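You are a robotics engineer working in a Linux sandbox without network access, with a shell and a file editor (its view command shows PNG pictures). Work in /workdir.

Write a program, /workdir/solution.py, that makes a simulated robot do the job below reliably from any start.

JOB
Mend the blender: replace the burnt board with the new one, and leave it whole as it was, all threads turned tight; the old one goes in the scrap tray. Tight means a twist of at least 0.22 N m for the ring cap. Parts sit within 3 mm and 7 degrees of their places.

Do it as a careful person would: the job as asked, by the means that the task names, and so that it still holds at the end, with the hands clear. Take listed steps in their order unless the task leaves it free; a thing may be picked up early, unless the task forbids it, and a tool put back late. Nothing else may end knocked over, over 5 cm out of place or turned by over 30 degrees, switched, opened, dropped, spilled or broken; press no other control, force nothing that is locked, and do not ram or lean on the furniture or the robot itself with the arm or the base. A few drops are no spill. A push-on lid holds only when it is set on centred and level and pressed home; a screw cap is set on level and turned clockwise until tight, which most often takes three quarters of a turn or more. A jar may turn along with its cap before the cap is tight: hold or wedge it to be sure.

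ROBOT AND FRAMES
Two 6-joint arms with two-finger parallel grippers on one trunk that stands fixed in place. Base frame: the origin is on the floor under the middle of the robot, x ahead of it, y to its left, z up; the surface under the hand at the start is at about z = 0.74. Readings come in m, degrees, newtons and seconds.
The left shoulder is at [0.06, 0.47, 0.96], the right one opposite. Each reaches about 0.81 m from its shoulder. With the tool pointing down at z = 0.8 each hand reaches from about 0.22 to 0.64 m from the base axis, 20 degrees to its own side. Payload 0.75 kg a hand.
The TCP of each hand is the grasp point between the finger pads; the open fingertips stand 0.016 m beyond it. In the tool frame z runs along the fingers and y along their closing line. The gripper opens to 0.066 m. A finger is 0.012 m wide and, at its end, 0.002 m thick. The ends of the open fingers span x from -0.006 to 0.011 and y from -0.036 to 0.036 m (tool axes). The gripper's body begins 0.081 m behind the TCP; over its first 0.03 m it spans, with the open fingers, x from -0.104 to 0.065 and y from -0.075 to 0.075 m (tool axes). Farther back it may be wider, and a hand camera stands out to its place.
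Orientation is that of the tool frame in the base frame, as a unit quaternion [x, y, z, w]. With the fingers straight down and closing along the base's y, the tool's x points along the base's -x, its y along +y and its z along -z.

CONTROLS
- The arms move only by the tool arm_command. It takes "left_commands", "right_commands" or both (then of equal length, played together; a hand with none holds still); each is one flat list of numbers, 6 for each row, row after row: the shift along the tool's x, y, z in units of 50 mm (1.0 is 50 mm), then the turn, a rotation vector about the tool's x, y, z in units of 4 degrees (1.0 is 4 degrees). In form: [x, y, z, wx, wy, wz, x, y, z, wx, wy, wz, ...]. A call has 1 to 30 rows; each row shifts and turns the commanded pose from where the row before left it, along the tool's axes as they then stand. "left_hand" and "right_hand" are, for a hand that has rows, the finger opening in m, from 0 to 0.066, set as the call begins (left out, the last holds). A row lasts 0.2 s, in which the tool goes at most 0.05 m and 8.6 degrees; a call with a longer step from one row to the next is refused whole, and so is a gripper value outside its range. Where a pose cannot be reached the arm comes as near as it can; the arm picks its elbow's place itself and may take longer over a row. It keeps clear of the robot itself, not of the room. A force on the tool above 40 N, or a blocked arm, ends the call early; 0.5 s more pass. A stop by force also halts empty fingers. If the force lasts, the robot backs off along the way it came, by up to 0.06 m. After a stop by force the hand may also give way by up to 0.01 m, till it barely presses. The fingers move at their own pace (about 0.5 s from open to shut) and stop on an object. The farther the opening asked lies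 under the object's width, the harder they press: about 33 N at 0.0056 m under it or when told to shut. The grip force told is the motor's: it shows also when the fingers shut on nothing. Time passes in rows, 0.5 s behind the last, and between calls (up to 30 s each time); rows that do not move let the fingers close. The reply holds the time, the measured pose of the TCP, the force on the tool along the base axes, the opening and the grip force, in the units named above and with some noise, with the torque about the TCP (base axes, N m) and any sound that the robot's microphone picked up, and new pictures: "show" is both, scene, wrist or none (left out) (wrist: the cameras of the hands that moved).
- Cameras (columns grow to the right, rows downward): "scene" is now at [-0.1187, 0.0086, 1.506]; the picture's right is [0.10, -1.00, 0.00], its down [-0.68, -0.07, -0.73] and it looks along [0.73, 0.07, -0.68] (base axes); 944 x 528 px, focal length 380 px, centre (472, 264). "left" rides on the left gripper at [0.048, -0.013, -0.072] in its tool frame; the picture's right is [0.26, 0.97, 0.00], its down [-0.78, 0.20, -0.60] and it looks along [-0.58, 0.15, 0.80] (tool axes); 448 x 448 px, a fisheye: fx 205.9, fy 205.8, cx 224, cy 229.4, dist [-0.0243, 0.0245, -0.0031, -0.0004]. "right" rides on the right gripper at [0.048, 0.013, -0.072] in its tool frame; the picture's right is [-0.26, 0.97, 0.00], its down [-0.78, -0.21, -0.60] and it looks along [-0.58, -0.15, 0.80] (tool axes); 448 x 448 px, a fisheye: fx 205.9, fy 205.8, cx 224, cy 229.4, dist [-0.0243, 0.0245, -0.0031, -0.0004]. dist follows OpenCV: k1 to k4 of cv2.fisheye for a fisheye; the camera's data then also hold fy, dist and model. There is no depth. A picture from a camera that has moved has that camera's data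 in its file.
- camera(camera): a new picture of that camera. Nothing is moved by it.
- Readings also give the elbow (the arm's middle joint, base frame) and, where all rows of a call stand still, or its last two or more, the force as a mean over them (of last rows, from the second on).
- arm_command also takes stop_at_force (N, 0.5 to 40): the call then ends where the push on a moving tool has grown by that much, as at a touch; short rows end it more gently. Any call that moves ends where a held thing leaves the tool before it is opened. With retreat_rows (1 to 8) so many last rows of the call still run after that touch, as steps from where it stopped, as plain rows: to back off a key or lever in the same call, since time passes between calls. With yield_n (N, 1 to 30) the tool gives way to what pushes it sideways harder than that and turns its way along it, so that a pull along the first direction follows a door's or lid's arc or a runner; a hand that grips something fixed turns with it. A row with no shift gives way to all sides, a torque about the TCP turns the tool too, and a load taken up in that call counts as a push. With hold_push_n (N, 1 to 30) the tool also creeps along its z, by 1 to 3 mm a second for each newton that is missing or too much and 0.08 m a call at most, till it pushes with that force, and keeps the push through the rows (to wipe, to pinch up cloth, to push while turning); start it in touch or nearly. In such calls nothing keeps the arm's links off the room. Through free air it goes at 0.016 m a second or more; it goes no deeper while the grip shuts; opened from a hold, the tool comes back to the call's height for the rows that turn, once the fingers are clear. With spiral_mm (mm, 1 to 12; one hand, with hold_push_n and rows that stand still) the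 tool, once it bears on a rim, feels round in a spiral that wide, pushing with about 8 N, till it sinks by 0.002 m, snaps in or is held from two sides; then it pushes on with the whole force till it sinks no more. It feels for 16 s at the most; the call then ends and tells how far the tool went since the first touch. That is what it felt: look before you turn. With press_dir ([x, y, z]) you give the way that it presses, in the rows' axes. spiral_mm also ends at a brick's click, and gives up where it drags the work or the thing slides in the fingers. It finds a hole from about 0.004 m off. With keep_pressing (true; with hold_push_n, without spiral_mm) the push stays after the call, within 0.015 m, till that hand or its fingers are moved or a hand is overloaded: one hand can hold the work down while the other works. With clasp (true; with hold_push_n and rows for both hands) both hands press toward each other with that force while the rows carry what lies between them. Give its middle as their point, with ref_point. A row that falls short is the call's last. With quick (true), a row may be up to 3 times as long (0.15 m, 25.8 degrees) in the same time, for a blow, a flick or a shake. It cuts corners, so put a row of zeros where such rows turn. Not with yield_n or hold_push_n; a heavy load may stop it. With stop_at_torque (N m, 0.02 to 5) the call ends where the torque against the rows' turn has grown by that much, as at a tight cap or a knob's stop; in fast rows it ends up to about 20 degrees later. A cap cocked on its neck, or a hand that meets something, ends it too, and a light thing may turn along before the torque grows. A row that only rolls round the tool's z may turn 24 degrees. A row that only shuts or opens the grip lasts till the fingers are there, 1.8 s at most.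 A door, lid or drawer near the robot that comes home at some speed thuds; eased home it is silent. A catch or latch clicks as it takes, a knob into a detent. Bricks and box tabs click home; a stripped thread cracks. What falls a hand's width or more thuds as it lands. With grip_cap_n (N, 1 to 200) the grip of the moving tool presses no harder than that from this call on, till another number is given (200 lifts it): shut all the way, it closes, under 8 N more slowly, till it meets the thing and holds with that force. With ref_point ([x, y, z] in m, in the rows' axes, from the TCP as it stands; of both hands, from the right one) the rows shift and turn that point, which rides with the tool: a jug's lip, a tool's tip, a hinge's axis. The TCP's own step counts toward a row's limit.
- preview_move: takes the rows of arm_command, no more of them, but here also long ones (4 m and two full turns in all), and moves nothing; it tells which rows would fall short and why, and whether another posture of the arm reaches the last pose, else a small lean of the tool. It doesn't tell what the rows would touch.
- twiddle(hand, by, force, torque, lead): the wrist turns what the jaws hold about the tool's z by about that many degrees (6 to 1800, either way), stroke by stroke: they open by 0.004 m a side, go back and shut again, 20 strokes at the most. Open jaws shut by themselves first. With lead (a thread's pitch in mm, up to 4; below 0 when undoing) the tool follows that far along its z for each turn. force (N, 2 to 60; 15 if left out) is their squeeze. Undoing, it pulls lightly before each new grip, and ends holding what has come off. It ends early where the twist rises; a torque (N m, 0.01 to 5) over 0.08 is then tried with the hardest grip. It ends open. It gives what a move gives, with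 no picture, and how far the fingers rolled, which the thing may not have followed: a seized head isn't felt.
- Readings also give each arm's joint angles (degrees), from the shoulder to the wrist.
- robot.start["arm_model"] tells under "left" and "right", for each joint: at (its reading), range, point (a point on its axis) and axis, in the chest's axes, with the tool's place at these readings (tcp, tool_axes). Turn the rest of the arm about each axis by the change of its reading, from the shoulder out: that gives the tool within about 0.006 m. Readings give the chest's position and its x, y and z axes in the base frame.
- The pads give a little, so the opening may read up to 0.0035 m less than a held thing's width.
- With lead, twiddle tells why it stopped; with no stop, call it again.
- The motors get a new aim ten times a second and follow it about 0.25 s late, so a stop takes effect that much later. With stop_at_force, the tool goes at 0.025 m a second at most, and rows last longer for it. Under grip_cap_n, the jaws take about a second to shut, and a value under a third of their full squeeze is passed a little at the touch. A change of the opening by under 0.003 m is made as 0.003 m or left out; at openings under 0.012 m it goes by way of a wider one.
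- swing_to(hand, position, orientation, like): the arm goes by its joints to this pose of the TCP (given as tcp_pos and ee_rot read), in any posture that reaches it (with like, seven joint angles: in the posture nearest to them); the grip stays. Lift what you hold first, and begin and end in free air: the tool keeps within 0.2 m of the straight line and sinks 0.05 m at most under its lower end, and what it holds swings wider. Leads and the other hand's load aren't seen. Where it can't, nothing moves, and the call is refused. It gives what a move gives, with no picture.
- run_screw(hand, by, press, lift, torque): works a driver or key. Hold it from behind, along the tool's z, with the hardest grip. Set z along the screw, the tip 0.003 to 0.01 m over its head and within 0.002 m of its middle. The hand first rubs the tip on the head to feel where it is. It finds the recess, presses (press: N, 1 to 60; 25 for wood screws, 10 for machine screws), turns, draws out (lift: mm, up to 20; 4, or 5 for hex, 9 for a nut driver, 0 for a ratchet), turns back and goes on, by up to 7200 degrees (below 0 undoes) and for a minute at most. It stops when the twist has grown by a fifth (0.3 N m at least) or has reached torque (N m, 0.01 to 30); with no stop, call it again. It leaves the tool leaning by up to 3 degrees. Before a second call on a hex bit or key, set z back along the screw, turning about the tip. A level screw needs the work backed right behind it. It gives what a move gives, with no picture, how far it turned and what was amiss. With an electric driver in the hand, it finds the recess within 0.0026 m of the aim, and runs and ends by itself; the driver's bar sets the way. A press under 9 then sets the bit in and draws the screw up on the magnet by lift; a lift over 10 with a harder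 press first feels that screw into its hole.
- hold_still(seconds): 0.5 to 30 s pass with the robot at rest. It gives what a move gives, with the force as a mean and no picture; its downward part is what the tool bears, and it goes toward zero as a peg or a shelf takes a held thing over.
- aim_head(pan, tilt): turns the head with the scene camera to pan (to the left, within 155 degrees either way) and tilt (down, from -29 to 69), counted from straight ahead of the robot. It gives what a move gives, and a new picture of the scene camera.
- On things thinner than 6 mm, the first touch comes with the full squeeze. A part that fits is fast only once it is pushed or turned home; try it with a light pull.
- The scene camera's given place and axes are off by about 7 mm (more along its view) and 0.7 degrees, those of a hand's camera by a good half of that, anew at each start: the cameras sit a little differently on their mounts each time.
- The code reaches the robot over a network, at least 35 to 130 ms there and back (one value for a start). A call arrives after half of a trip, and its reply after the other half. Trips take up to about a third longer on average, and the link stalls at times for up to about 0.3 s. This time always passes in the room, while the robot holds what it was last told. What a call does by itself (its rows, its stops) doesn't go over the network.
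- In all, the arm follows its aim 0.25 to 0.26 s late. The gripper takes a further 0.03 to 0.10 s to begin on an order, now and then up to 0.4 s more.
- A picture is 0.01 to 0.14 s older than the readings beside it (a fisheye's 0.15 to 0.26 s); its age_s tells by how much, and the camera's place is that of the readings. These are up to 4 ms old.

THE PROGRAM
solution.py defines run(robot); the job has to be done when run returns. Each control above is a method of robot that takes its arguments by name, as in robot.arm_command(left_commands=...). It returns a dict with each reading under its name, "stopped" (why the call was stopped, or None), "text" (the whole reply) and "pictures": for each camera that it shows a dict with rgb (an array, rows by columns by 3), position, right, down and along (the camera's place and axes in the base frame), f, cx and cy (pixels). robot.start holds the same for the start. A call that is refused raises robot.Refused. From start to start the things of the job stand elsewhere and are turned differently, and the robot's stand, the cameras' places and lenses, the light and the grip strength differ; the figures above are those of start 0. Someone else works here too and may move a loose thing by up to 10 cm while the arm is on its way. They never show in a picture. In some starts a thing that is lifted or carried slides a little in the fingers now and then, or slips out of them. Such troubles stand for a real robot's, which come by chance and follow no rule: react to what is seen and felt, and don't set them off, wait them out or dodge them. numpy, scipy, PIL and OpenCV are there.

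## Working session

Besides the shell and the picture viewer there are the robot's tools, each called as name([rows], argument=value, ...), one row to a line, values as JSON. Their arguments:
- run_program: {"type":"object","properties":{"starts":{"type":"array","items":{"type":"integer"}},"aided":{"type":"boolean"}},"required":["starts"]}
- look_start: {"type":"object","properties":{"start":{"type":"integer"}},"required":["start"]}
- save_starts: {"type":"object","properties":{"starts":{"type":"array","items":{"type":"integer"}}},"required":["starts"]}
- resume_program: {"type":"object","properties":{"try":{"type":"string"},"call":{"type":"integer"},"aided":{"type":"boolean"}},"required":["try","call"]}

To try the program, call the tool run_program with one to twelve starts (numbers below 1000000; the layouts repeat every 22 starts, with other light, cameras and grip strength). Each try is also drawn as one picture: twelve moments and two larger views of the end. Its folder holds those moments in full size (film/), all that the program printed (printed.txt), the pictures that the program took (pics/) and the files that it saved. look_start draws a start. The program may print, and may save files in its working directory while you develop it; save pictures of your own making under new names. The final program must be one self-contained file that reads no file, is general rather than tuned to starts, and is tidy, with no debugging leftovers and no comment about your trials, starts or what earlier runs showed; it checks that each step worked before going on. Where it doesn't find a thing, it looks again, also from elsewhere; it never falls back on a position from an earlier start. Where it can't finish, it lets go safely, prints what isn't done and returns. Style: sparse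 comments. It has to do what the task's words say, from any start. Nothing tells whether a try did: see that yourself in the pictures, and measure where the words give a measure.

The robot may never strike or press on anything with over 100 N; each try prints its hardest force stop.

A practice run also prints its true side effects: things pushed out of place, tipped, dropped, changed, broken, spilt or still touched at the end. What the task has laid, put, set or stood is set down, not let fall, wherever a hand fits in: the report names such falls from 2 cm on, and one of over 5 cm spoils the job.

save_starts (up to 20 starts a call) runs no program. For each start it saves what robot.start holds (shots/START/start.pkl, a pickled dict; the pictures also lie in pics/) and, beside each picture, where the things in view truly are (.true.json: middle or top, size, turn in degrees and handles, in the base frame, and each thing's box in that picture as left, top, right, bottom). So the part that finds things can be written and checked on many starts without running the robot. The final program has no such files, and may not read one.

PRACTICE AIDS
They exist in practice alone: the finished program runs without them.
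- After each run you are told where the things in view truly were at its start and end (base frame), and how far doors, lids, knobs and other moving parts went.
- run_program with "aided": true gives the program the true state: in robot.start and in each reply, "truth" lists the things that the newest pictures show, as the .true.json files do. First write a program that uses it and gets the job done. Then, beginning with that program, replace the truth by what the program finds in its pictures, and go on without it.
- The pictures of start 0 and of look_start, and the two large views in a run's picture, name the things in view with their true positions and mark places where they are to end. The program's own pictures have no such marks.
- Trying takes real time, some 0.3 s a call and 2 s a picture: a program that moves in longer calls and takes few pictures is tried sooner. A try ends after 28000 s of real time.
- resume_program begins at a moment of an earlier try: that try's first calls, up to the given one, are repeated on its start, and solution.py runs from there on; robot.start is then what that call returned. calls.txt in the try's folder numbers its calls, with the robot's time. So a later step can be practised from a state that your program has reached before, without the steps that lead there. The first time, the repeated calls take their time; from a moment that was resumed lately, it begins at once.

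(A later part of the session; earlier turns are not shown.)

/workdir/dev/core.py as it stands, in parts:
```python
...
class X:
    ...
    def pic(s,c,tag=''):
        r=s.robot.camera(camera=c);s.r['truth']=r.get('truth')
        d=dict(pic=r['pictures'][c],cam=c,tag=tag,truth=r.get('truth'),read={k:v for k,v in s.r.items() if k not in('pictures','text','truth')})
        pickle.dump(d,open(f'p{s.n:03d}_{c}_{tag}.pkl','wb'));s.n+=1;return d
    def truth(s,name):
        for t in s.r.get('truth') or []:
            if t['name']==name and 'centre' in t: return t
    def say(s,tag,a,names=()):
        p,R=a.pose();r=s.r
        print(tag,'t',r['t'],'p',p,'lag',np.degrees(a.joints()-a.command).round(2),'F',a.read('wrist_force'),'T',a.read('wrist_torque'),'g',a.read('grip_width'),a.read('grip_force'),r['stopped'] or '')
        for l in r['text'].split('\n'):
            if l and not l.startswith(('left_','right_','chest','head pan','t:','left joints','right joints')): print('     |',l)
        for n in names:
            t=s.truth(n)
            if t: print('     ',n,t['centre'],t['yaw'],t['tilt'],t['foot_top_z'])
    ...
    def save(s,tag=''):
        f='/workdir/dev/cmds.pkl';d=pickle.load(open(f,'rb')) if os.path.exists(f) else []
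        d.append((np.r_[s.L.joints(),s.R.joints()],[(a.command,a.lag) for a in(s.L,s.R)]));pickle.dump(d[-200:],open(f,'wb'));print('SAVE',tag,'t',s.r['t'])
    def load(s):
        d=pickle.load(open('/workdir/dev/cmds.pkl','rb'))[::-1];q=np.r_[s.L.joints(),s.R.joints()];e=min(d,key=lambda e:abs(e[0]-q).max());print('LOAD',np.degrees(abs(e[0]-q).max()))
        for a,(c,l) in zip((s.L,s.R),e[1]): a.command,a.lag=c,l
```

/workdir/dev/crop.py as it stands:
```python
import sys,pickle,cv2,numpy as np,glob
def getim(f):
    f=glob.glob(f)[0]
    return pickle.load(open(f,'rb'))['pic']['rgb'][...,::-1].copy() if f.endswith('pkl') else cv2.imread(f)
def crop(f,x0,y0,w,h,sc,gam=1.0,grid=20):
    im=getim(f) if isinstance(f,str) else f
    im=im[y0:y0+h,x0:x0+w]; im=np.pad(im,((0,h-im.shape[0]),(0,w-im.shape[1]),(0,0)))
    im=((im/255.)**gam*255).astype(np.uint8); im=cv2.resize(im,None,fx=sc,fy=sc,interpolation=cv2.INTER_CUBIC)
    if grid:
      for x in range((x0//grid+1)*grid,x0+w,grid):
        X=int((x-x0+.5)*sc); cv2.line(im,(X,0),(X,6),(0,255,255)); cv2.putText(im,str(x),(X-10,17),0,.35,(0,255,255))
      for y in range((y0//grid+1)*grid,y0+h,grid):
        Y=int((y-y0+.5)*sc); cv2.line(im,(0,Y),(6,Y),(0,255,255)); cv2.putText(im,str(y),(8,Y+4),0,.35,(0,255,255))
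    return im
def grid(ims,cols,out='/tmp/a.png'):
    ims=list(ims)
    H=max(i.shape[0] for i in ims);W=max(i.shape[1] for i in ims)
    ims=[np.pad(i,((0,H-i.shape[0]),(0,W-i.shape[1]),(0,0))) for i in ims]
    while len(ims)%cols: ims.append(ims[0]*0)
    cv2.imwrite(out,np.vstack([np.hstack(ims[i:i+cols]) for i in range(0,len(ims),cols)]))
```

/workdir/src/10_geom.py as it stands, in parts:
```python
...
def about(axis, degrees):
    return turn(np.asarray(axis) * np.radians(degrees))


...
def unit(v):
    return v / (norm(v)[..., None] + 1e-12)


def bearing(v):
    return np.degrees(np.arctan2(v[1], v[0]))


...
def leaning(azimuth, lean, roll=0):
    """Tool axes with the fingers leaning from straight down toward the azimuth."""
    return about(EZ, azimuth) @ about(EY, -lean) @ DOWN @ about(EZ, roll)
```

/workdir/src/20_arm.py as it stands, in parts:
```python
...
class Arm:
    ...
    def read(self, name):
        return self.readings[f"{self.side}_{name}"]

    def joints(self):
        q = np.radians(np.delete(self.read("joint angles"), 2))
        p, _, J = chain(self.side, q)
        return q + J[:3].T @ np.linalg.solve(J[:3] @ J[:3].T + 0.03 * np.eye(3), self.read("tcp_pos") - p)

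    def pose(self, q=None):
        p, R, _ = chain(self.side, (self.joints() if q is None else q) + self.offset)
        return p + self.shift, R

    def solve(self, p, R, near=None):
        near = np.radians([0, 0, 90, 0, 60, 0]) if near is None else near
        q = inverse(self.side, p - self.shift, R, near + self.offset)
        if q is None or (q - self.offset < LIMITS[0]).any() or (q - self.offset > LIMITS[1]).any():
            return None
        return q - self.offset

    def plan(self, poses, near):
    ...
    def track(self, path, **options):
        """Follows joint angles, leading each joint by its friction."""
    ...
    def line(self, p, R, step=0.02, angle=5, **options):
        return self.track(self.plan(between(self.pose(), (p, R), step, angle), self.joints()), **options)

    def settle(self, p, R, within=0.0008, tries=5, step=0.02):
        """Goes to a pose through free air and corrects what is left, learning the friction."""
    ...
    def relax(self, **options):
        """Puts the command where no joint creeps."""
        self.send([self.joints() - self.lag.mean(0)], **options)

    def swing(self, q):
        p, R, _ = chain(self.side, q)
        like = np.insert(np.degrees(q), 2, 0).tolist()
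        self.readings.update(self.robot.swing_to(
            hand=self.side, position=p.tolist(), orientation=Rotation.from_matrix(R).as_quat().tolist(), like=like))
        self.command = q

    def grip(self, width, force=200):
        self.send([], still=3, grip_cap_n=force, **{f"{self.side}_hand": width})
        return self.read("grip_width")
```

View /tmp/a.png

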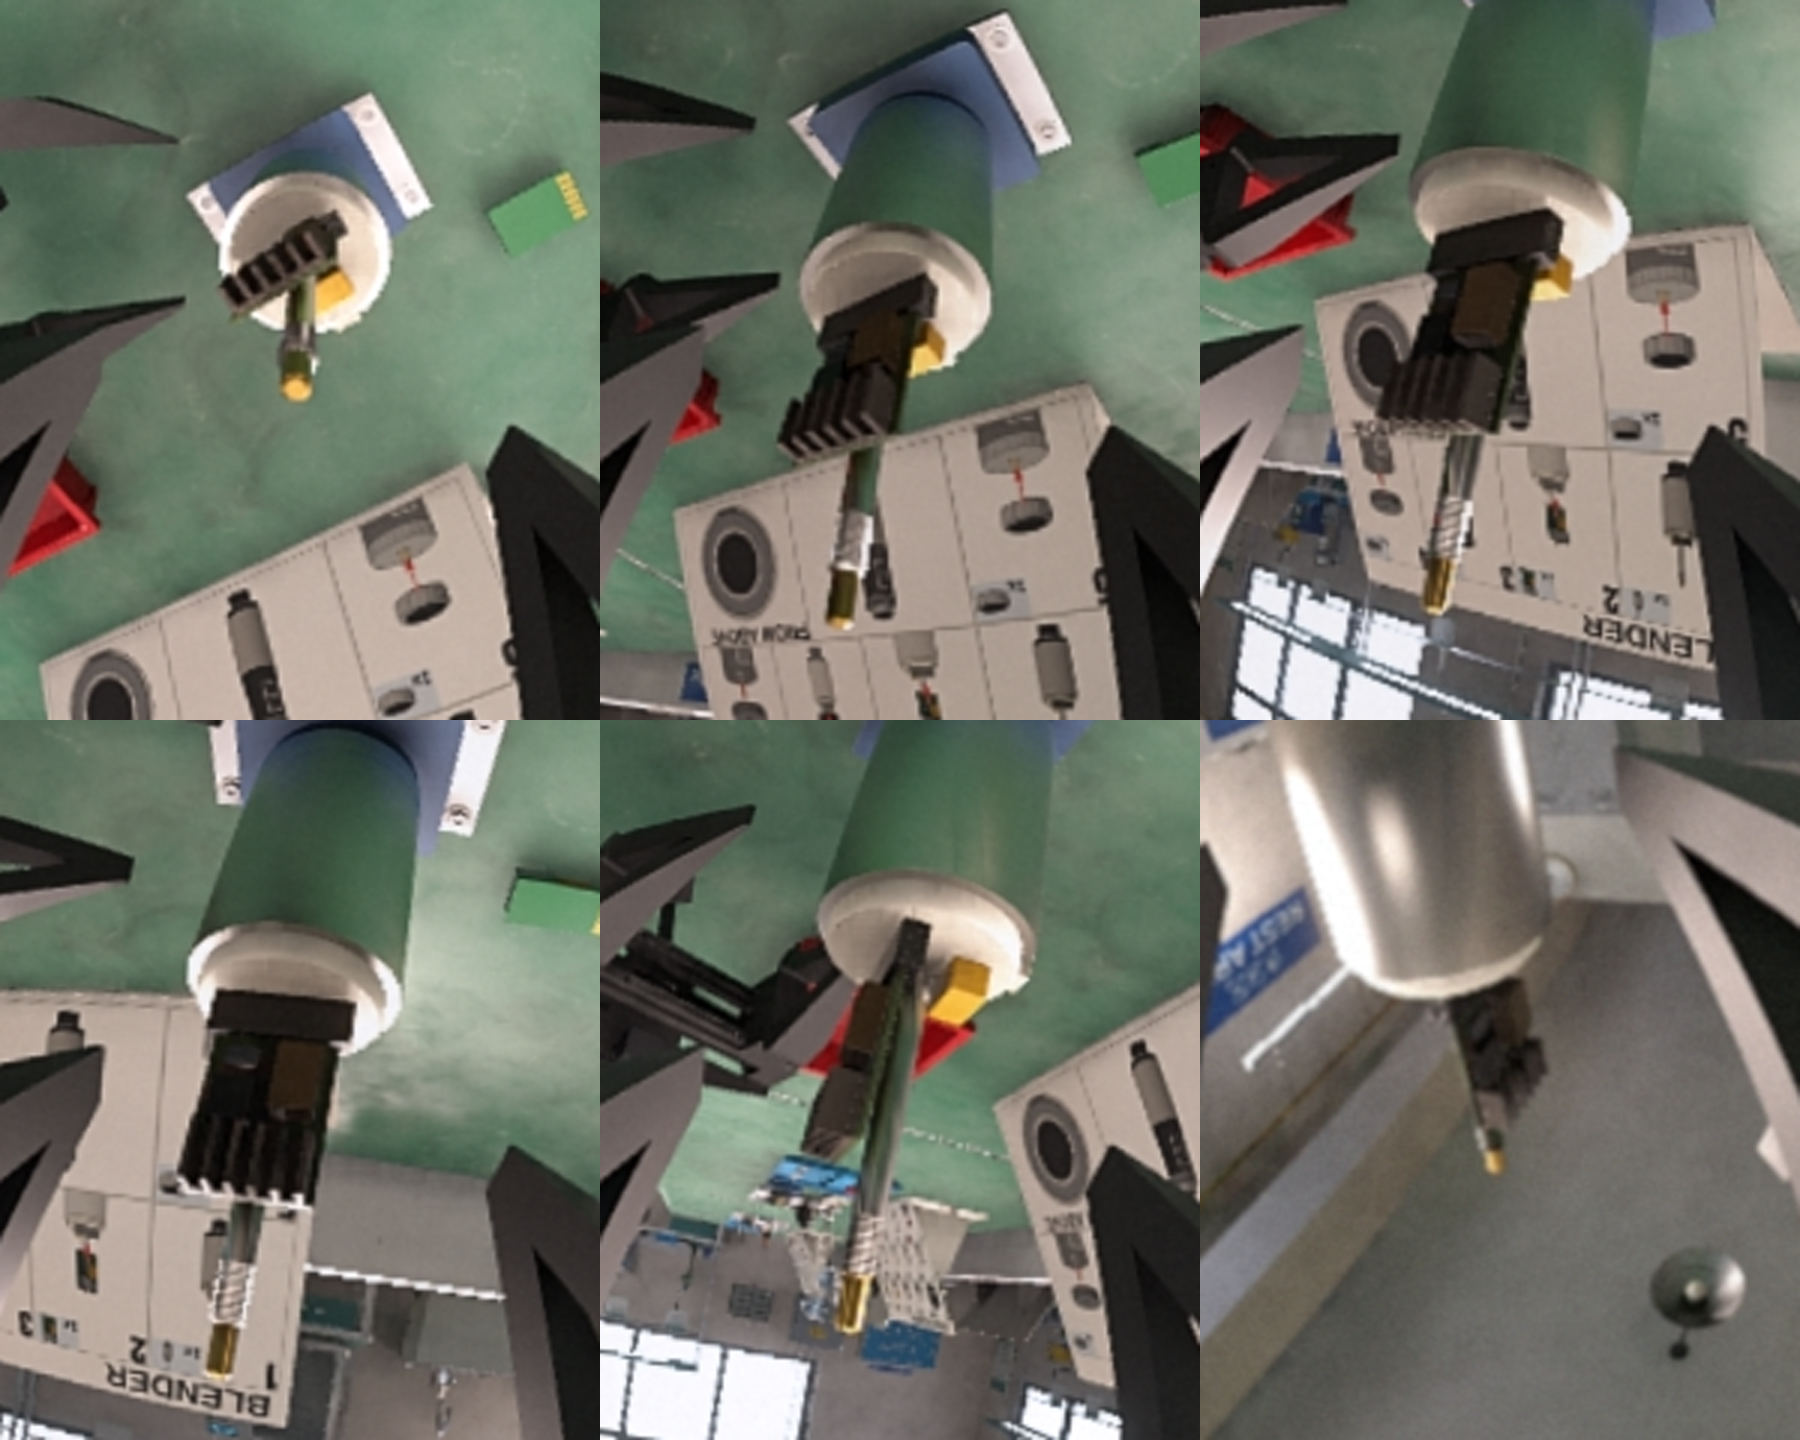

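```bash
cd /workdir
cat > solution.py <<'E'
import sys; sys.path.insert(0,'/workdir/dev')
from core import *
N=('blender body','burnt board')
def run(robot):
    x=X(robot);B=np.array([.42,.12,0]);L,R=x.L,x.R;x.load()
    R.shift[:]=[0,0,-.004];L.shift[:]=[.0005,0,-.002]
    Q=leaning(3,15);K=-Q@[.0036,0,.008];P=B+[-.0078,-.0004,.914]
    L.swing(L.solve(P+K+[-.02,0,.09],Q))
    u=unit((B-SHOULDER['right'])*[1,1,0]);QR=leaning(bearing(u),80);G=B+[0,0,.818]
    R.swing(R.solve(G-.07*u,QR));R.settle(G-.005*u,QR,step=.01);R.relax();R.grip(0,40);x.say('held',R)
    L.settle(P+K+[0,0,.03],Q);L.settle(P+K,Q,step=.006);L.relax();x.pic('left','at');x.say('at',L,N)
    L.grip(0,200);x.pic('left','grip');x.say('grip',L,N)
    p=L.pose()[0];q=L.joints()
    for i in range(1,9):
        L.track([L.solve(p+EZ*.002*i,Q,q)]);x.pic('scene');x.say('pull',L,N)
    L.settle(p+EZ*.016,Q);L.relax();x.pic('left','out');x.pic('right','out');x.say('out',L,N);x.save('out');print(p)
E
```

```text
(no output)
```

resume_program(try="019_start6", call=257, aided=true)

```text
start 6: the program ran to its end; ended at 463 s after 43 calls; force stops 0; side effects: rw body is still touched; rw burnt is still touched; picture: runs/020_start6/film.png
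truly, at the start (base frame, m): new board middle [0.481, 0.225, 0.744], turned 4.0 degrees; handle shell middle [0.42, 0.12, 0.903], turned -90.0 degrees; ring cap middle [0.42, 0.12, 0.947], turned -90.0 degrees; top knob middle [0.42, 0.12, 0.96], turned -90.0 degrees; scrap tray top [0.46, -0.18, 0.744], turned -90.0 degrees; blender body middle [0.42, 0.12, 0.854], turned -90.0 degrees; scrap tray middle [0.46, -0.18, 0.757], turned -90.0 degrees; board block middle [0.48, 0.32, 0.748], turned -90.0 degrees
truly, at the end (base frame, m): new board middle [0.481, 0.225, 0.744], turned 4.0 degrees; handle shell middle [0.242, 0.359, 0.777], turned -86.0 degrees; ring cap middle [0.361, 0.379, 0.746], turned -32.0 degrees; top knob middle [0.299, 0.301, 0.746], turned -89.0 degrees; burnt board middle [0.409, 0.12, 0.916], turned -87.0 degrees; scrap tray top [0.46, -0.18, 0.744], turned -90.0 degrees; blender body middle [0.42, 0.12, 0.855], turned -87.0 degrees; board block middle [0.48, 0.32, 0.748], turned -90.0 degrees; scrap tray middle [0.46, -0.18, 0.757], turned -90.0 degrees; leaflet middle [0.72, -0.077, 0.873], turned -86.0 degrees
y [0.42, 0.12, 0.855] -87.0 0 [0.746, 0.963]
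      burnt board [0.409, 0.12, 0.899] -87.0 2 [0.873, 0.925]
pull t 444.2 p [0.4145 0.1199 0.9241] lag [-0.05  1.29  1.08  0.14 -0.53  0.15] F [-1.7, 2.6, -1.1] T [-0.2, -0.16, 0.01] g 0.0288 29.3 
      blender body [0.42, 0.12, 0.855] -87.0 0 [0.746, 0.963]
      burnt board [0.409, 0.12, 0.9] -87.0 2 [0.873, 0.926]
pull t 445.7 p [0.4144 0.1201 0.9276] lag [-0.02  2.43  0.83  0.11 -0.09  0.15] F [1.1, 0.0, -5.9] T [-0.19, -0.15, -0.02] g 0.0288 29.1 
      blender body [0.42, 0.12, 0.855] -87.0 0 [0.746, 0.963]
      burnt board [0.409, 0.12, 0.903] -87.0 2 [0.877, 0.929]
pull t 447.2 p [0.4146 0.1202 0.9295] lag [-0.03  2.48  0.76  0.07 -0.01  0.31] F [-0.4, 0.2, -4.7] T [-0.18, -0.11, -0.04] g 0.0288 29.1 
      blender body [0.42, 0.12, 0.855] -87.0 0 [0.746, 0.963]
      burnt board [0.409, 0.12, 0.905] -87.0 2 [0.879, 0.931]
pull t 448.7 p [0.4148 0.1197 0.9321] lag [-0.01  2.53  0.58  0.04  0.1   0.09] F [-1.1, 0.1, -5.0] T [-0.16, -0.16, -0.06] g 0.0288 28.8 
      blender body [0.42, 0.12, 0.855] -87.0 0 [0.746, 0.963]
      burnt board [0.409, 0.12, 0.908] -87.0 2 [0.881, 0.934]
pull t 450.2 p [0.4147 0.1199 0.9335] lag [ 0.07  2.5   0.72  0.1  -0.04 -0.01] F [0.1, -1.2, -5.5] T [-0.18, -0.16, -0.04] g 0.0288 28.7 
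      blender body [0.42, 0.12, 0.855] -87.0 0 [0.746, 0.963]
      burnt board [0.409, 0.12, 0.909] -87.0 2 [0.883, 0.935]
pull t 451.7 p [0.415  0.1197 0.936 ] lag [ 0.06  2.39  0.83  0.06 -0.27 -0.19] F [1.8, -0.6, -5.4] T [-0.07, -0.17, -0.08] g 0.0288 28.9 
      blender body [0.42, 0.12, 0.855] -87.0 0 [0.746, 0.963]
      burnt board [0.409, 0.12, 0.911] -87.0 2 [0.885, 0.938]
pull t 453.2 p [0.415  0.12   0.9378] lag [ 0.06  2.33  0.78  0.03 -0.14  0.24] F [0.5, 0.2, -6.3] T [-0.19, -0.14, -0.02] g 0.0288 29.1 
      blender body [0.42, 0.12, 0.855] -87.0 0 [0.746, 0.963]
      burnt board [0.41, 0.12, 0.913] -87.0 2 [0.887, 0.94]
pull t 454.7 p [0.4155 0.1198 0.9395] lag [ 0.04  2.52  0.71 -0.01 -0.2   0.22] F [0.1, 0.5, -5.1] T [-0.16, -0.13, -0.03] g 0.0288 29.1 
      blender body [0.42, 0.12, 0.855] -87.0 0 [0.746, 0.963]
      burnt board [0.41, 0.12, 0.915] -87.0 2 [0.889, 0.942]
out t 463.0 p [0.4145 0.1203 0.9405] lag [-0.06  1.32  0.37  0.22  0.04 -0.09] F [0.7, -0.7, -0.4] T [-0.01, 0.07, 0.05] g 0.0288 28.9 
      blender body [0.42, 0.12, 0.855] -87.0 0 [0.746, 0.963]
      burnt board [0.409, 0.12, 0.916] -87.0 2 [0.89, 0.942]
SAVE out t 463.0
[0.4145 0.1199 0.9236]
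```

```bash
cd /workdir; sed 's/lag \[[^]]*\]//' runs/020_start6/printed.txt | cut -c1-120 | head -22; tail -1 runs/020_start6/calls.txt; cd dev;  python - <<'E'
from crop import *
r='../runs/020_start6/'
grid([crop(r+f,150,120,140,140,5,.7,grid=0) for f in('*left_at*','*left_grip*','*left_out*')],3)
E
```

```text
LOAD 56.51313212702245
held t 424.5 p [0.4172 0.1158 0.818 ]  F [-1.2, -1.2, 0.4] T [0.18, -0.09, -0.05] g 0.0552 28.8 
at t 441.2 p [0.4143 0.1202 0.9233]  F [0.2, 0.0, -0.4] T [0.04, 0.09, 0.08] g 0.066 0.1 
      blender body [0.42, 0.12, 0.855] -87.0 0 [0.746, 0.963]
      burnt board [0.409, 0.119, 0.899] -87.0 4 [0.872, 0.925]
grip t 442.7 p [0.4145 0.1199 0.9236]  F [0.1, -1.6, -0.1] T [0.07, 0.08, 0.03] g 0.0288 29.2 
      blender body [0.42, 0.12, 0.855] -87.0 0 [0.746, 0.963]
      burnt board [0.409, 0.12, 0.899] -87.0 2 [0.873, 0.925]
pull t 444.2 p [0.4145 0.1199 0.9241]  F [-1.7, 2.6, -1.1] T [-0.2, -0.16, 0.01] g 0.0288 29.3 
      blender body [0.42, 0.12, 0.855] -87.0 0 [0.746, 0.963]
      burnt board [0.409, 0.12, 0.9] -87.0 2 [0.873, 0.926]
pull t 445.7 p [0.4144 0.1201 0.9276]  F [1.1, 0.0, -5.9] T [-0.19, -0.15, -0.02] g 0.0288 29.1 
      blender body [0.42, 0.12, 0.855] -87.0 0 [0.746, 0.963]
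      burnt board [0.409, 0.12, 0.903] -87.0 2 [0.877, 0.929]
pull t 447.2 p [0.4146 0.1202 0.9295]  F [-0.4, 0.2, -4.7] T [-0.18, -0.11, -0.04] g 0.0288 29.1 
      blender body [0.42, 0.12, 0.855] -87.0 0 [0.746, 0.963]
      burnt board [0.409, 0.12, 0.905] -87.0 2 [0.879, 0.931]
pull t 448.7 p [0.4148 0.1197 0.9321]  F [-1.1, 0.1, -5.0] T [-0.16, -0.16, -0.06] g 0.0288 28.8 
      blender body [0.42, 0.12, 0.855] -87.0 0 [0.746, 0.963]
      burnt board [0.409, 0.12, 0.908] -87.0 2 [0.881, 0.934]
pull t 450.2 p [0.4147 0.1199 0.9335]  F [0.1, -1.2, -5.5] T [-0.18, -0.16, -0.04] g 0.0288 28.7 
      blender body [0.42, 0.12, 0.855] -87.0 0 [0.746, 0.963]
300 463.1 s camera
```

View /tmp/a.png

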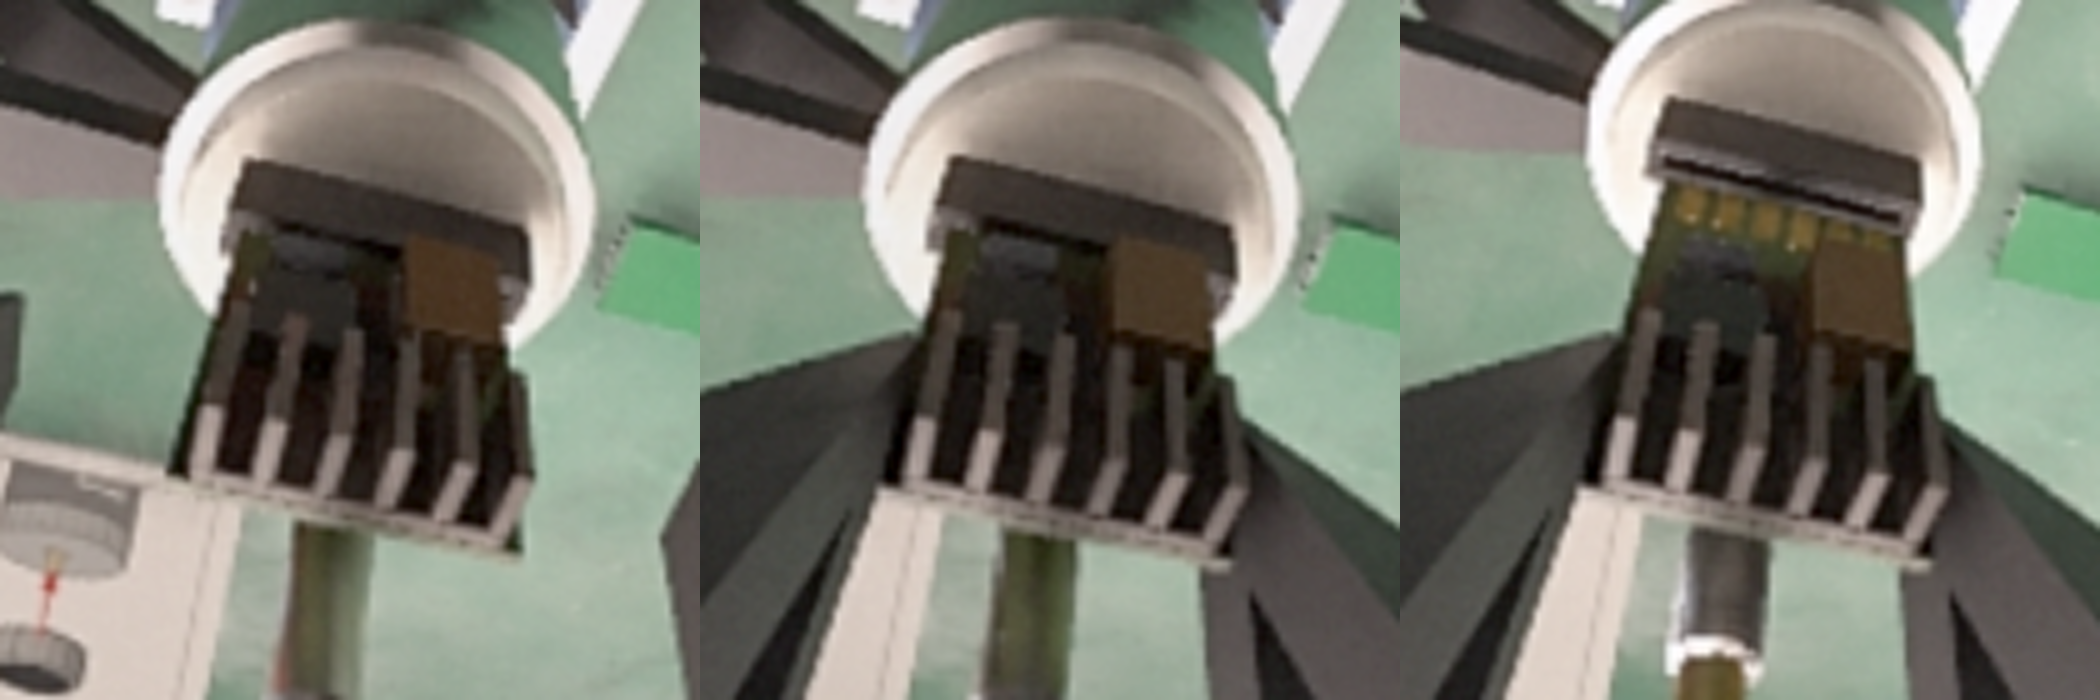

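```bash
cd /workdir; cat > solution.py <<'E'
import sys; sys.path.insert(0,'/workdir/dev')
from core import *
N=('blender body','burnt board')
def run(robot):
    x=X(robot);B=np.array([.42,.12,0]);L,R=x.L,x.R;x.load()
    R.shift[:]=[0,0,-.004];L.shift[:]=[.0005,0,-.002]
    u=unit((B-SHOULDER['right'])*[1,1,0]);QR=leaning(bearing(u),80);G=B+[0,0,.818]
    R.grip(.066);R.line(G-.08*u,QR);R.relax();x.save('released')
    Q=leaning(3,15);p=np.array([.4145,.1199,.9236])
    for d in[(0,0),(-.5,0),(-1,0),(-1.5,0),(-2.2,0),(.5,0),(1,0),(1.5,0),(2.2,0),(0,.7),(0,1.5),(0,2.5),(0,-1.5)]:
        o=np.r_[d,0]*.001;L.settle(p+o+EZ*.016,Q,.0005);L.settle(p+o+EZ*.012,Q,.0004,8);e=L.pose()[0]-p;x.pic('left','hover');b=x.truth('blender body')
        L.line(p+o+EZ*.004,Q,.001);f=L.pose()[0]-p;x.pic('left','down');t=x.truth('burnt board');b2=x.truth('blender body')
        print(d,'hover',(e*1e3).round(1),'end',(f*1e3).round(1),L.read('wrist_force'),b['centre'],b['yaw'],'->',b2['centre'],b2['tilt'],t['centre'],t['tilt'])
E
```

```text
(no output)
```

resume_program(try="020_start6", call=300, aided=true)

```text
start 6: the program ran to its end; ended at 717 s after 189 calls; force stops 0; side effects: rw burnt is still touched; picture: runs/021_start6/film.png
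truly, at the start (base frame, m): new board middle [0.481, 0.225, 0.744], turned 4.0 degrees; handle shell middle [0.42, 0.12, 0.903], turned -90.0 degrees; ring cap middle [0.42, 0.12, 0.947], turned -90.0 degrees; top knob middle [0.42, 0.12, 0.96], turned -90.0 degrees; scrap tray top [0.46, -0.18, 0.744], turned -90.0 degrees; blender body middle [0.42, 0.12, 0.854], turned -90.0 degrees; scrap tray middle [0.46, -0.18, 0.757], turned -90.0 degrees; board block middle [0.48, 0.32, 0.748], turned -90.0 degrees
truly, at the end (base frame, m): new board middle [0.481, 0.225, 0.744], turned 4.0 degrees; handle shell middle [0.242, 0.359, 0.777], turned -86.0 degrees; ring cap middle [0.361, 0.379, 0.746], turned -32.0 degrees; top knob middle [0.299, 0.301, 0.746], turned -89.0 degrees; burnt board middle [0.409, 0.118, 0.904], turned -87.0 degrees; scrap tray top [0.46, -0.18, 0.744], turned -90.0 degrees; blender body middle [0.419, 0.119, 0.855], turned -88.0 degrees; scrap tray middle [0.46, -0.18, 0.757], turned -90.0 degrees; board block middle [0.48, 0.32, 0.748], turned -90.0 degrees; leaflet middle [0.72, -0.077, 0.873], turned -86.0 degrees
LOAD 0.020216457819893334
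SAVE released t 468.1
(0, 0) hover [ 0.2 -0.1 11.9] end [-0.1 -0.3  4.9] [1.2, -1.1, 4.1] [0.42, 0.12, 0.854] -87.0 -> [0.42, 0.12, 0.854] 0 [0.409, 0.119, 0.904] 2
(-0.5, 0) hover [-0.1 -0.3 12.4] end [-0.4  0.5  4.6] [1.9, -1.1, 3.6] [0.42, 0.12, 0.854] -87.0 -> [0.42, 0.12, 0.855] 0 [0.409, 0.12, 0.904] 2
(-1, 0) hover [-0.8  1.  11.6] end [-0.2 -0.2  4.4] [-1.4, 3.5, 0.8] [0.42, 0.12, 0.854] -87.0 -> [0.42, 0.12, 0.855] 0 [0.409, 0.12, 0.904] 2
(-1.5, 0) hover [-1.2  0.3 12. ] end [-1.9 -0.2  4.6] [2.2, -1.8, 4.3] [0.42, 0.12, 0.854] -87.0 -> [0.419, 0.12, 0.855] 1 [0.407, 0.12, 0.904] 2
(-2.2, 0) hover [-2.2  0.1 11.7] end [-0.8  0.  11.4] [2.1, -5.1, 15.9] [0.42, 0.12, 0.854] -88.0 -> [0.421, 0.12, 0.855] 0 [0.408, 0.12, 0.911] 2
(0.5, 0) hover [ 0.4  1.4 11.3] end [0.3 0.2 4.5] [-0.1, -0.5, 4.1] [0.42, 0.12, 0.855] -88.0 -> [0.42, 0.12, 0.855] 0 [0.409, 0.12, 0.904] 2
(1, 0) hover [ 0.3  0.2 12.3] end [ 0.9 -0.1  5. ] [1.2, -2.1, 4.0] [0.42, 0.12, 0.854] -87.0 -> [0.42, 0.12, 0.855] 0 [0.41, 0.12, 0.904] 2
(1.5, 0) hover [ 1.1 -0.3 13.6] end [1.5 0.7 3.1] [-5.7, 5.5, 0.1] [0.42, 0.12, 0.854] -87.0 -> [0.42, 0.121, 0.855] 1 [0.41, 0.121, 0.903] 1
(2.2, 0) hover [ 3.1 -0.1 13.1] end [ 2.3 -0.7  4. ] [0.2, -0.4, 2.9] [0.421, 0.12, 0.855] -88.0 -> [0.422, 0.12, 0.855] 1 [0.411, 0.119, 0.903] 2
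(0, 0.7) hover [ 0.3  0.3 10.7] end [0.4 0.3 5.1] [1.8, -1.6, 3.1] [0.42, 0.12, 0.854] -88.0 -> [0.42, 0.12, 0.855] 0 [0.409, 0.12, 0.905] 1
(0, 1.5) hover [-0.9  1.2 11.5] end [-0.   1.5  5.5] [0.3, -1.2, 3.9] [0.42, 0.12, 0.855] -87.0 -> [0.419, 0.121, 0.855] 1 [0.408, 0.121, 0.905] 1
(0, 2.5) hover [-0.   2.4 12. ] end [ 1.6  1.9 11.3] [2.9, -4.1, 15.6] [0.42, 0.12, 0.854] -88.0 -> [0.421, 0.12, 0.855] 0 [0.41, 0.122, 0.911] 1
(0, -1.5) hover [-0.1 -2.3 12.1] end [ 0.3 -2.   4.9] [1.7, -1.7, 3.9] [0.42, 0.12, 0.854] -88.0 -> [0.419, 0.119, 0.855] 1 [0.409, 0.118, 0.904] 0
```

```bash
cd /workdir
tail -1 runs/021_start6/calls.txt; cat > solution.py <<'E'
import sys; sys.path.insert(0,'/workdir/dev')
from core import *
N=('blender body','burnt board','handle shell')
def run(robot):
    x=X(robot);B=np.array([.42,.12,0]);L,R=x.L,x.R;x.load()
    R.shift[:]=[0,0,-.004];L.shift[:]=[.0005,0,-.002]
    Q=leaning(3,15);p=np.array([.4145,.1199,.9236])
    L.settle(p+EZ*.013,Q,.0005);L.line(p,Q,.002);L.grip(.05);L.line(p+EZ*.08,Q);L.grip(.066);x.pic('left');x.say('board back',L,N)
    Q=leaning(-44,0);K=-Q[:,0]*.0036;T=np.array([.2415,.359,0]);L.swing(L.solve(T+K+[0,0,.95],Q))
    L.settle(T+K+[0,0,.86],Q);x.pic('left','shell');L.settle(T+K+[0,0,.810],Q,step=.008);L.relax();L.grip(0,20);x.pic('left','shell');x.say('shell',L,N)
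    L.line(T+K+[0,0,1.05],Q,.03);L.settle(B+K+[0,0,1.045],Q);x.pic('left','shellhigh');x.say('over',L,N)
    L.settle(B+K+[0,0,1.01],Q,step=.006);x.pic('left','shellhigh');x.pic('right','shellhigh');L.settle(B+K+[0,0,.95],Q,step=.006);x.pic('left','shelllow');x.say('low',L,N);x.save('low')
    for d in[(0,0,0),(1.5,0,0),(-2.5,0,0),(0,3.5,0),(0,0,4),(0,0,-4),(0,0,8),(0,0,-8),(0,0,14),(0,0,-14),(0,0,0)]:
        o=np.r_[d[:2],0]*.001;Q1=about(EZ,d[2])@Q;p=B-Q1[:,0]*.0036+EZ*.9355;L.settle(p+o+EZ*.012,Q1,.0006);e=L.pose()[0]-p;x.pic('scene');s=x.truth('handle shell');b=x.truth('blender body')
        L.line(p+o,Q1,.001);f=L.pose()[0]-p;x.pic('scene');t=x.truth('handle shell');b2=x.truth('blender body')
        print(d,'end',(f*1e3).round(1),L.read('wrist_force'),s['centre'],s['yaw'],b['yaw'],'->',t['centre'],t['yaw'],t['tilt'],b2['centre'],b2['yaw'],b2['tilt'])
    L.grip(.066);L.line(p+EZ*.07,Q);x.pic('left','shellon');x.say('on',L,N);x.save('on')
E
```

```text
489 717.1 s camera
```

resume_program(try="021_start6", call=303, aided=true)

```text
start 6: the program ran to its end; ended at 651 s after 122 calls; force stops 0; side effects: none; picture: runs/022_start6/film.png
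truly, at the start (base frame, m): new board middle [0.481, 0.225, 0.744], turned 4.0 degrees; handle shell middle [0.42, 0.12, 0.903], turned -90.0 degrees; ring cap middle [0.42, 0.12, 0.947], turned -90.0 degrees; top knob middle [0.42, 0.12, 0.96], turned -90.0 degrees; scrap tray top [0.46, -0.18, 0.744], turned -90.0 degrees; blender body middle [0.42, 0.12, 0.854], turned -90.0 degrees; scrap tray middle [0.46, -0.18, 0.757], turned -90.0 degrees; board block middle [0.48, 0.32, 0.748], turned -90.0 degrees
truly, at the end (base frame, m): new board middle [0.481, 0.225, 0.744], turned 4.0 degrees; handle shell middle [0.42, 0.12, 0.903], turned -85.0 degrees; ring cap middle [0.361, 0.379, 0.746], turned -32.0 degrees; top knob middle [0.299, 0.301, 0.746], turned -89.0 degrees; burnt board middle [0.409, 0.12, 0.899], turned -89.0 degrees; scrap tray top [0.46, -0.18, 0.744], turned -90.0 degrees; blender body middle [0.42, 0.12, 0.854], turned -89.0 degrees; scrap tray middle [0.46, -0.18, 0.757], turned -90.0 degrees; board block middle [0.48, 0.32, 0.748], turned -90.0 degrees; leaflet middle [0.72, -0.077, 0.873], turned -86.0 degrees
5 -0.08] F [5.8, -5.5, 4.1] T [0.22, 0.13, -0.01] g 0.0516 18.0 
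      blender body [0.42, 0.12, 0.854] -87.0 0 [0.746, 0.963]
      burnt board [0.409, 0.119, 0.899] -87.0 2 [0.873, 0.925]
      handle shell [0.421, 0.121, 1.016] -87.0 1 [0.978, 1.054]
low t 527.1 p [0.4228 0.1179 0.9494] lag [-0.19  2.73  0.29  0.06  0.1  -0.29] F [7.3, -5.6, -2.4] T [-0.04, -0.11, -0.03] g 0.0516 18.8 
      blender body [0.42, 0.12, 0.854] -87.0 0 [0.746, 0.963]
      burnt board [0.409, 0.119, 0.899] -87.0 2 [0.873, 0.925]
      handle shell [0.42, 0.121, 0.917] -87.0 1 [0.879, 0.955]
SAVE low t 527.1
(0, 0, 0) end [ 0.5 -1.5  1.9] [0.9, -0.5, 3.0] [0.42, 0.121, 0.914] -86.0 -87.0 -> [0.42, 0.119, 0.905] -87.0 1 [0.42, 0.12, 0.855] -87.0 0
(1.5, 0, 0) end [ 1.6 -1.   2.3] [1.3, -2.1, 3.1] [0.421, 0.121, 0.916] -86.0 -87.0 -> [0.421, 0.12, 0.905] -86.0 1 [0.42, 0.12, 0.854] -87.0 0
(-2.5, 0, 0) end [-0.4 -2.   5.7] [5.6, -5.1, 13.0] [0.415, 0.12, 0.913] -86.0 -87.0 -> [0.419, 0.118, 0.909] -86.0 2 [0.423, 0.121, 0.855] -88.0 2
(0, 3.5, 0) end [1.5 1.1 4.4] [1.1, -2.9, 4.4] [0.42, 0.124, 0.916] -86.0 -89.0 -> [0.42, 0.121, 0.909] -86.0 0 [0.42, 0.121, 0.855] -89.0 1
(0, 0, 4) end [0.8 0.3 1.4] [5.9, -5.9, 13.7] [0.419, 0.121, 0.915] -82.0 -89.0 -> [0.421, 0.12, 0.906] -82.0 3 [0.422, 0.119, 0.855] -89.0 1
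(0, 0, -4) end [ 0.7 -0.6  1.7] [0.3, 0.3, 2.4] [0.42, 0.12, 0.916] -90.0 -89.0 -> [0.42, 0.12, 0.906] -89.0 1 [0.42, 0.12, 0.855] -89.0 0
(0, 0, 8) end [ 0.5 -0.6  3. ] [1.6, -1.5, 5.6] [0.419, 0.12, 0.914] -78.0 -89.0 -> [0.42, 0.12, 0.907] -78.0 0 [0.42, 0.12, 0.855] -89.0 0
(0, 0, -8) end [ 0.1  0.3 -0.9] [-0.3, -0.6, 5.1] [0.419, 0.12, 0.916] -94.0 -89.0 -> [0.419, 0.12, 0.904] -94.0 0 [0.42, 0.12, 0.855] -89.0 0
(0, 0, 14) end [ 1.  -0.4  1.2] [3.1, -4.0, 8.6] [0.42, 0.12, 0.92] -72.0 -89.0 -> [0.421, 0.119, 0.906] -72.0 3 [0.422, 0.119, 0.855] -89.0 1
(0, 0, -14) end [ 0.6 -0.8  2.7] [0.1, 1.1, 6.7] [0.42, 0.12, 0.916] -99.0 -89.0 -> [0.42, 0.119, 0.907] -100.0 1 [0.42, 0.12, 0.855] -89.0 0
(0, 0, 0) end [ 1.8 -0.8  2.6] [1.5, -1.3, 3.4] [0.419, 0.121, 0.918] -85.0 -89.0 -> [0.421, 0.119, 0.907] -85.0 1 [0.42, 0.12, 0.854] -89.0 0
on t 650.8 p [0.422  0.1177 1.0037] lag [-0.01  0.21  1.52  0.11 -0.8  -0.29] F [-8.6, 8.4, -4.8] T [-0.12, -0.25, 0.02] g 0.0657 0.1 
      blender body [0.42, 0.12, 0.854] -89.0 0 [0.746, 0.963]
      burnt board [0.409, 0.12, 0.899] -89.0 2 [0.873, 0.925]
      handle shell [0.42, 0.12, 0.903] -85.0 0 [0.866, 0.941]
SAVE on t 650.8
```

```bash
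cd /workdir; sed 's/lag \[[^]]*\]//' runs/022_start6/printed.txt | cut -c1-120 | head -16; tail -1 runs/022_start6/calls.txt; cd dev;  python - <<'E'
from crop import *
r='../runs/022_start6/'
grid([crop(r+f,100,80,260,260,2.6,.7,grid=0) for f in('p001*','p002*','p003*','p004*','p006*','*shellon*')],3)
E
```

```text
LOAD 0.02578073419746535
board back t 483.3 p [0.4131 0.1193 1.0068]  F [-0.3, -1.1, -5.0] T [-0.15, -0.19, -0.01] g 0.066 0.1 
      blender body [0.42, 0.12, 0.854] -87.0 0 [0.746, 0.963]
      burnt board [0.409, 0.119, 0.899] -87.0 2 [0.873, 0.925]
      handle shell [0.242, 0.359, 0.777] -86.0 0 [0.74, 0.815]
shell t 501.0 p [0.2452 0.3556 0.8112]  F [-1.7, 2.1, -0.1] T [-0.13, -0.18, -0.01] g 0.0516 18.1 
      blender body [0.42, 0.12, 0.854] -87.0 0 [0.746, 0.963]
      burnt board [0.409, 0.119, 0.899] -87.0 2 [0.873, 0.925]
      handle shell [0.242, 0.358, 0.778] -86.0 1 [0.74, 0.816]
over t 514.2 p [0.4234 0.1174 1.0483]  F [5.8, -5.5, 4.1] T [0.22, 0.13, -0.01] g 0.0516 18.0 
      blender body [0.42, 0.12, 0.854] -87.0 0 [0.746, 0.963]
      burnt board [0.409, 0.119, 0.899] -87.0 2 [0.873, 0.925]
      handle shell [0.421, 0.121, 1.016] -87.0 1 [0.978, 1.054]
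low t 527.1 p [0.4228 0.1179 0.9494]  F [7.3, -5.6, -2.4] T [-0.04, -0.11, -0.03] g 0.0516 18.8 
      blender body [0.42, 0.12, 0.854] -87.0 0 [0.746, 0.963]
      burnt board [0.409, 0.119, 0.899] -87.0 2 [0.873, 0.925]
425 650.9 s camera
```

View /tmp/a.png

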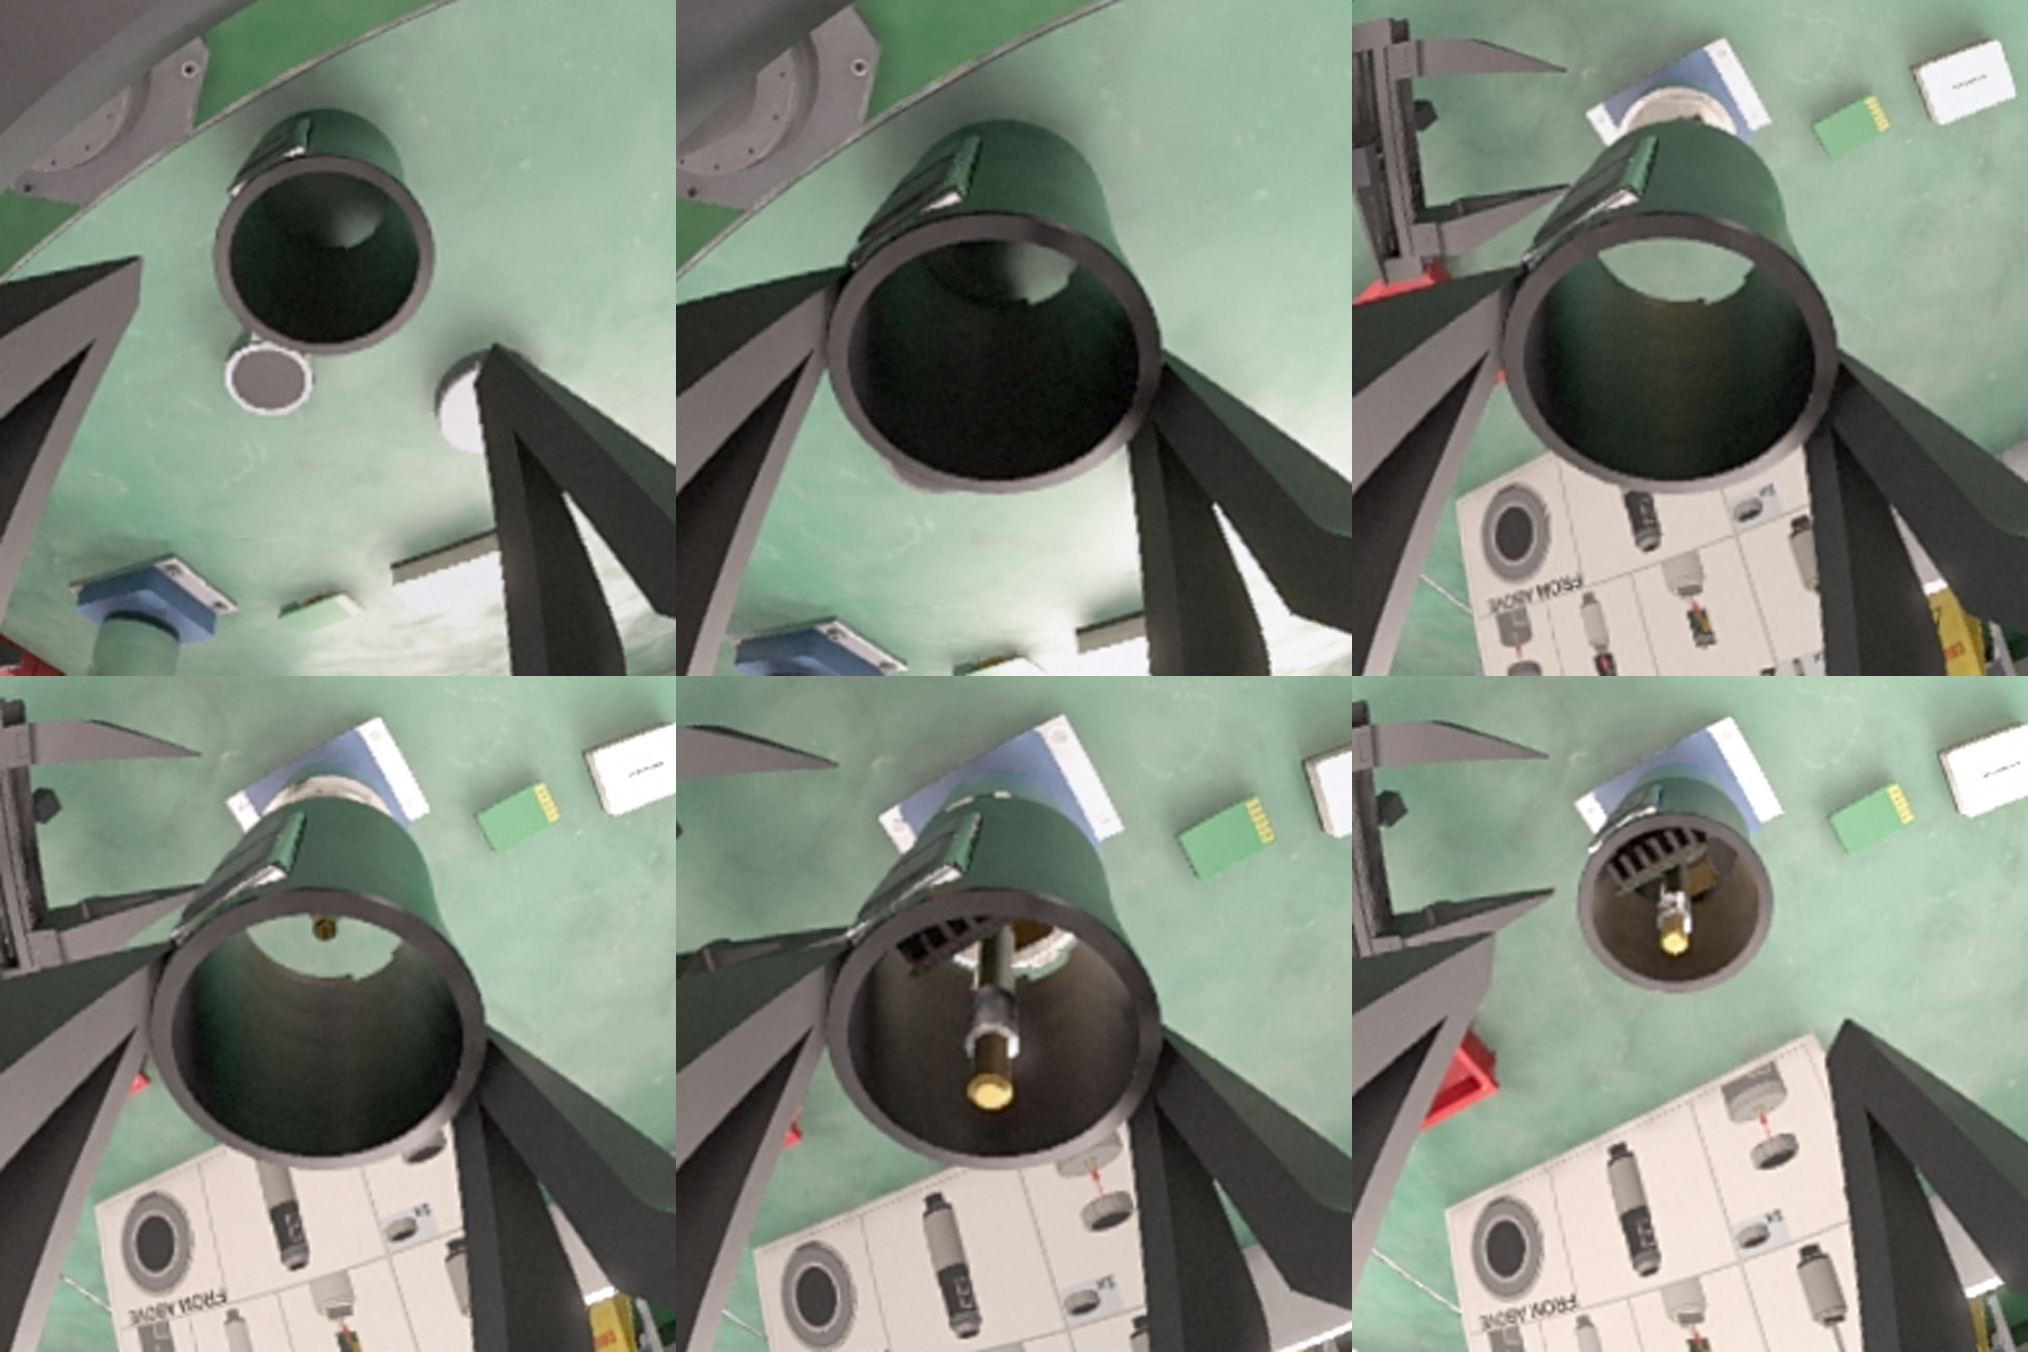

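```bash
cd /workdir
cat > solution.py <<'E'
import sys; sys.path.insert(0,'/workdir/dev')
from core import *
N=('blender body','ring cap','handle shell')
def run(robot):
    x=X(robot);B=np.array([.42,.12,0]);L,R=x.L,x.R;x.load()
    R.shift[:]=[0,0,-.004];L.shift[:]=[.0005,0,-.002]
    Q=leaning(-44,0,-60);K=-Q[:,0]*.0036;T=np.array([.361,.379,0]);L.line(T+K+[0,0,1.0],Q,.03)
    L.settle(T+K+[0,0,.80],Q,step=.03);L.settle(T+K+[0,0,.7595],Q,step=.008);L.relax();L.grip(0,200);x.say('ring',L,N[1:2])
    L.line(T+K+[0,0,1.0],Q,.03);L.settle(B+K+[0,0,.99],Q,.0005);x.pic('left','ringhigh');x.say('over',L,N);x.save('over')
    q=L.joints()
    for z in np.arange(.988,.959,-.002):
        L.track([L.solve(B+K+[0,0,z],Q,q)]);x.pic('scene');x.say('down %.3f'%z,L,N[1:2])
    x.save('on');z=.9625
    for k in range(11):
        L.grip(0,200);p=B+[0,0,z]
        for i in range(4):
            Qs=[about(EZ,-30*i-a)@Q for a in(6,12,18,24,30)];L.track(L.plan([(p-Q1[:,0]*.0036,Q1) for Q1 in Qs],L.joints()))
            if abs(L.read('wrist_torque')[2])>.25: x.say('tight',L);x.pic('scene');x.say('',L,N);x.save('tight');return
        x.pic('scene');x.say('turned %d'%(120*k+120),L,N[1:2])
        L.grip(.066);z-=.0004;L.settle(B+K+[0,0,z],Q,tries=2);L.relax()
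E
```

```text
(no output)
```

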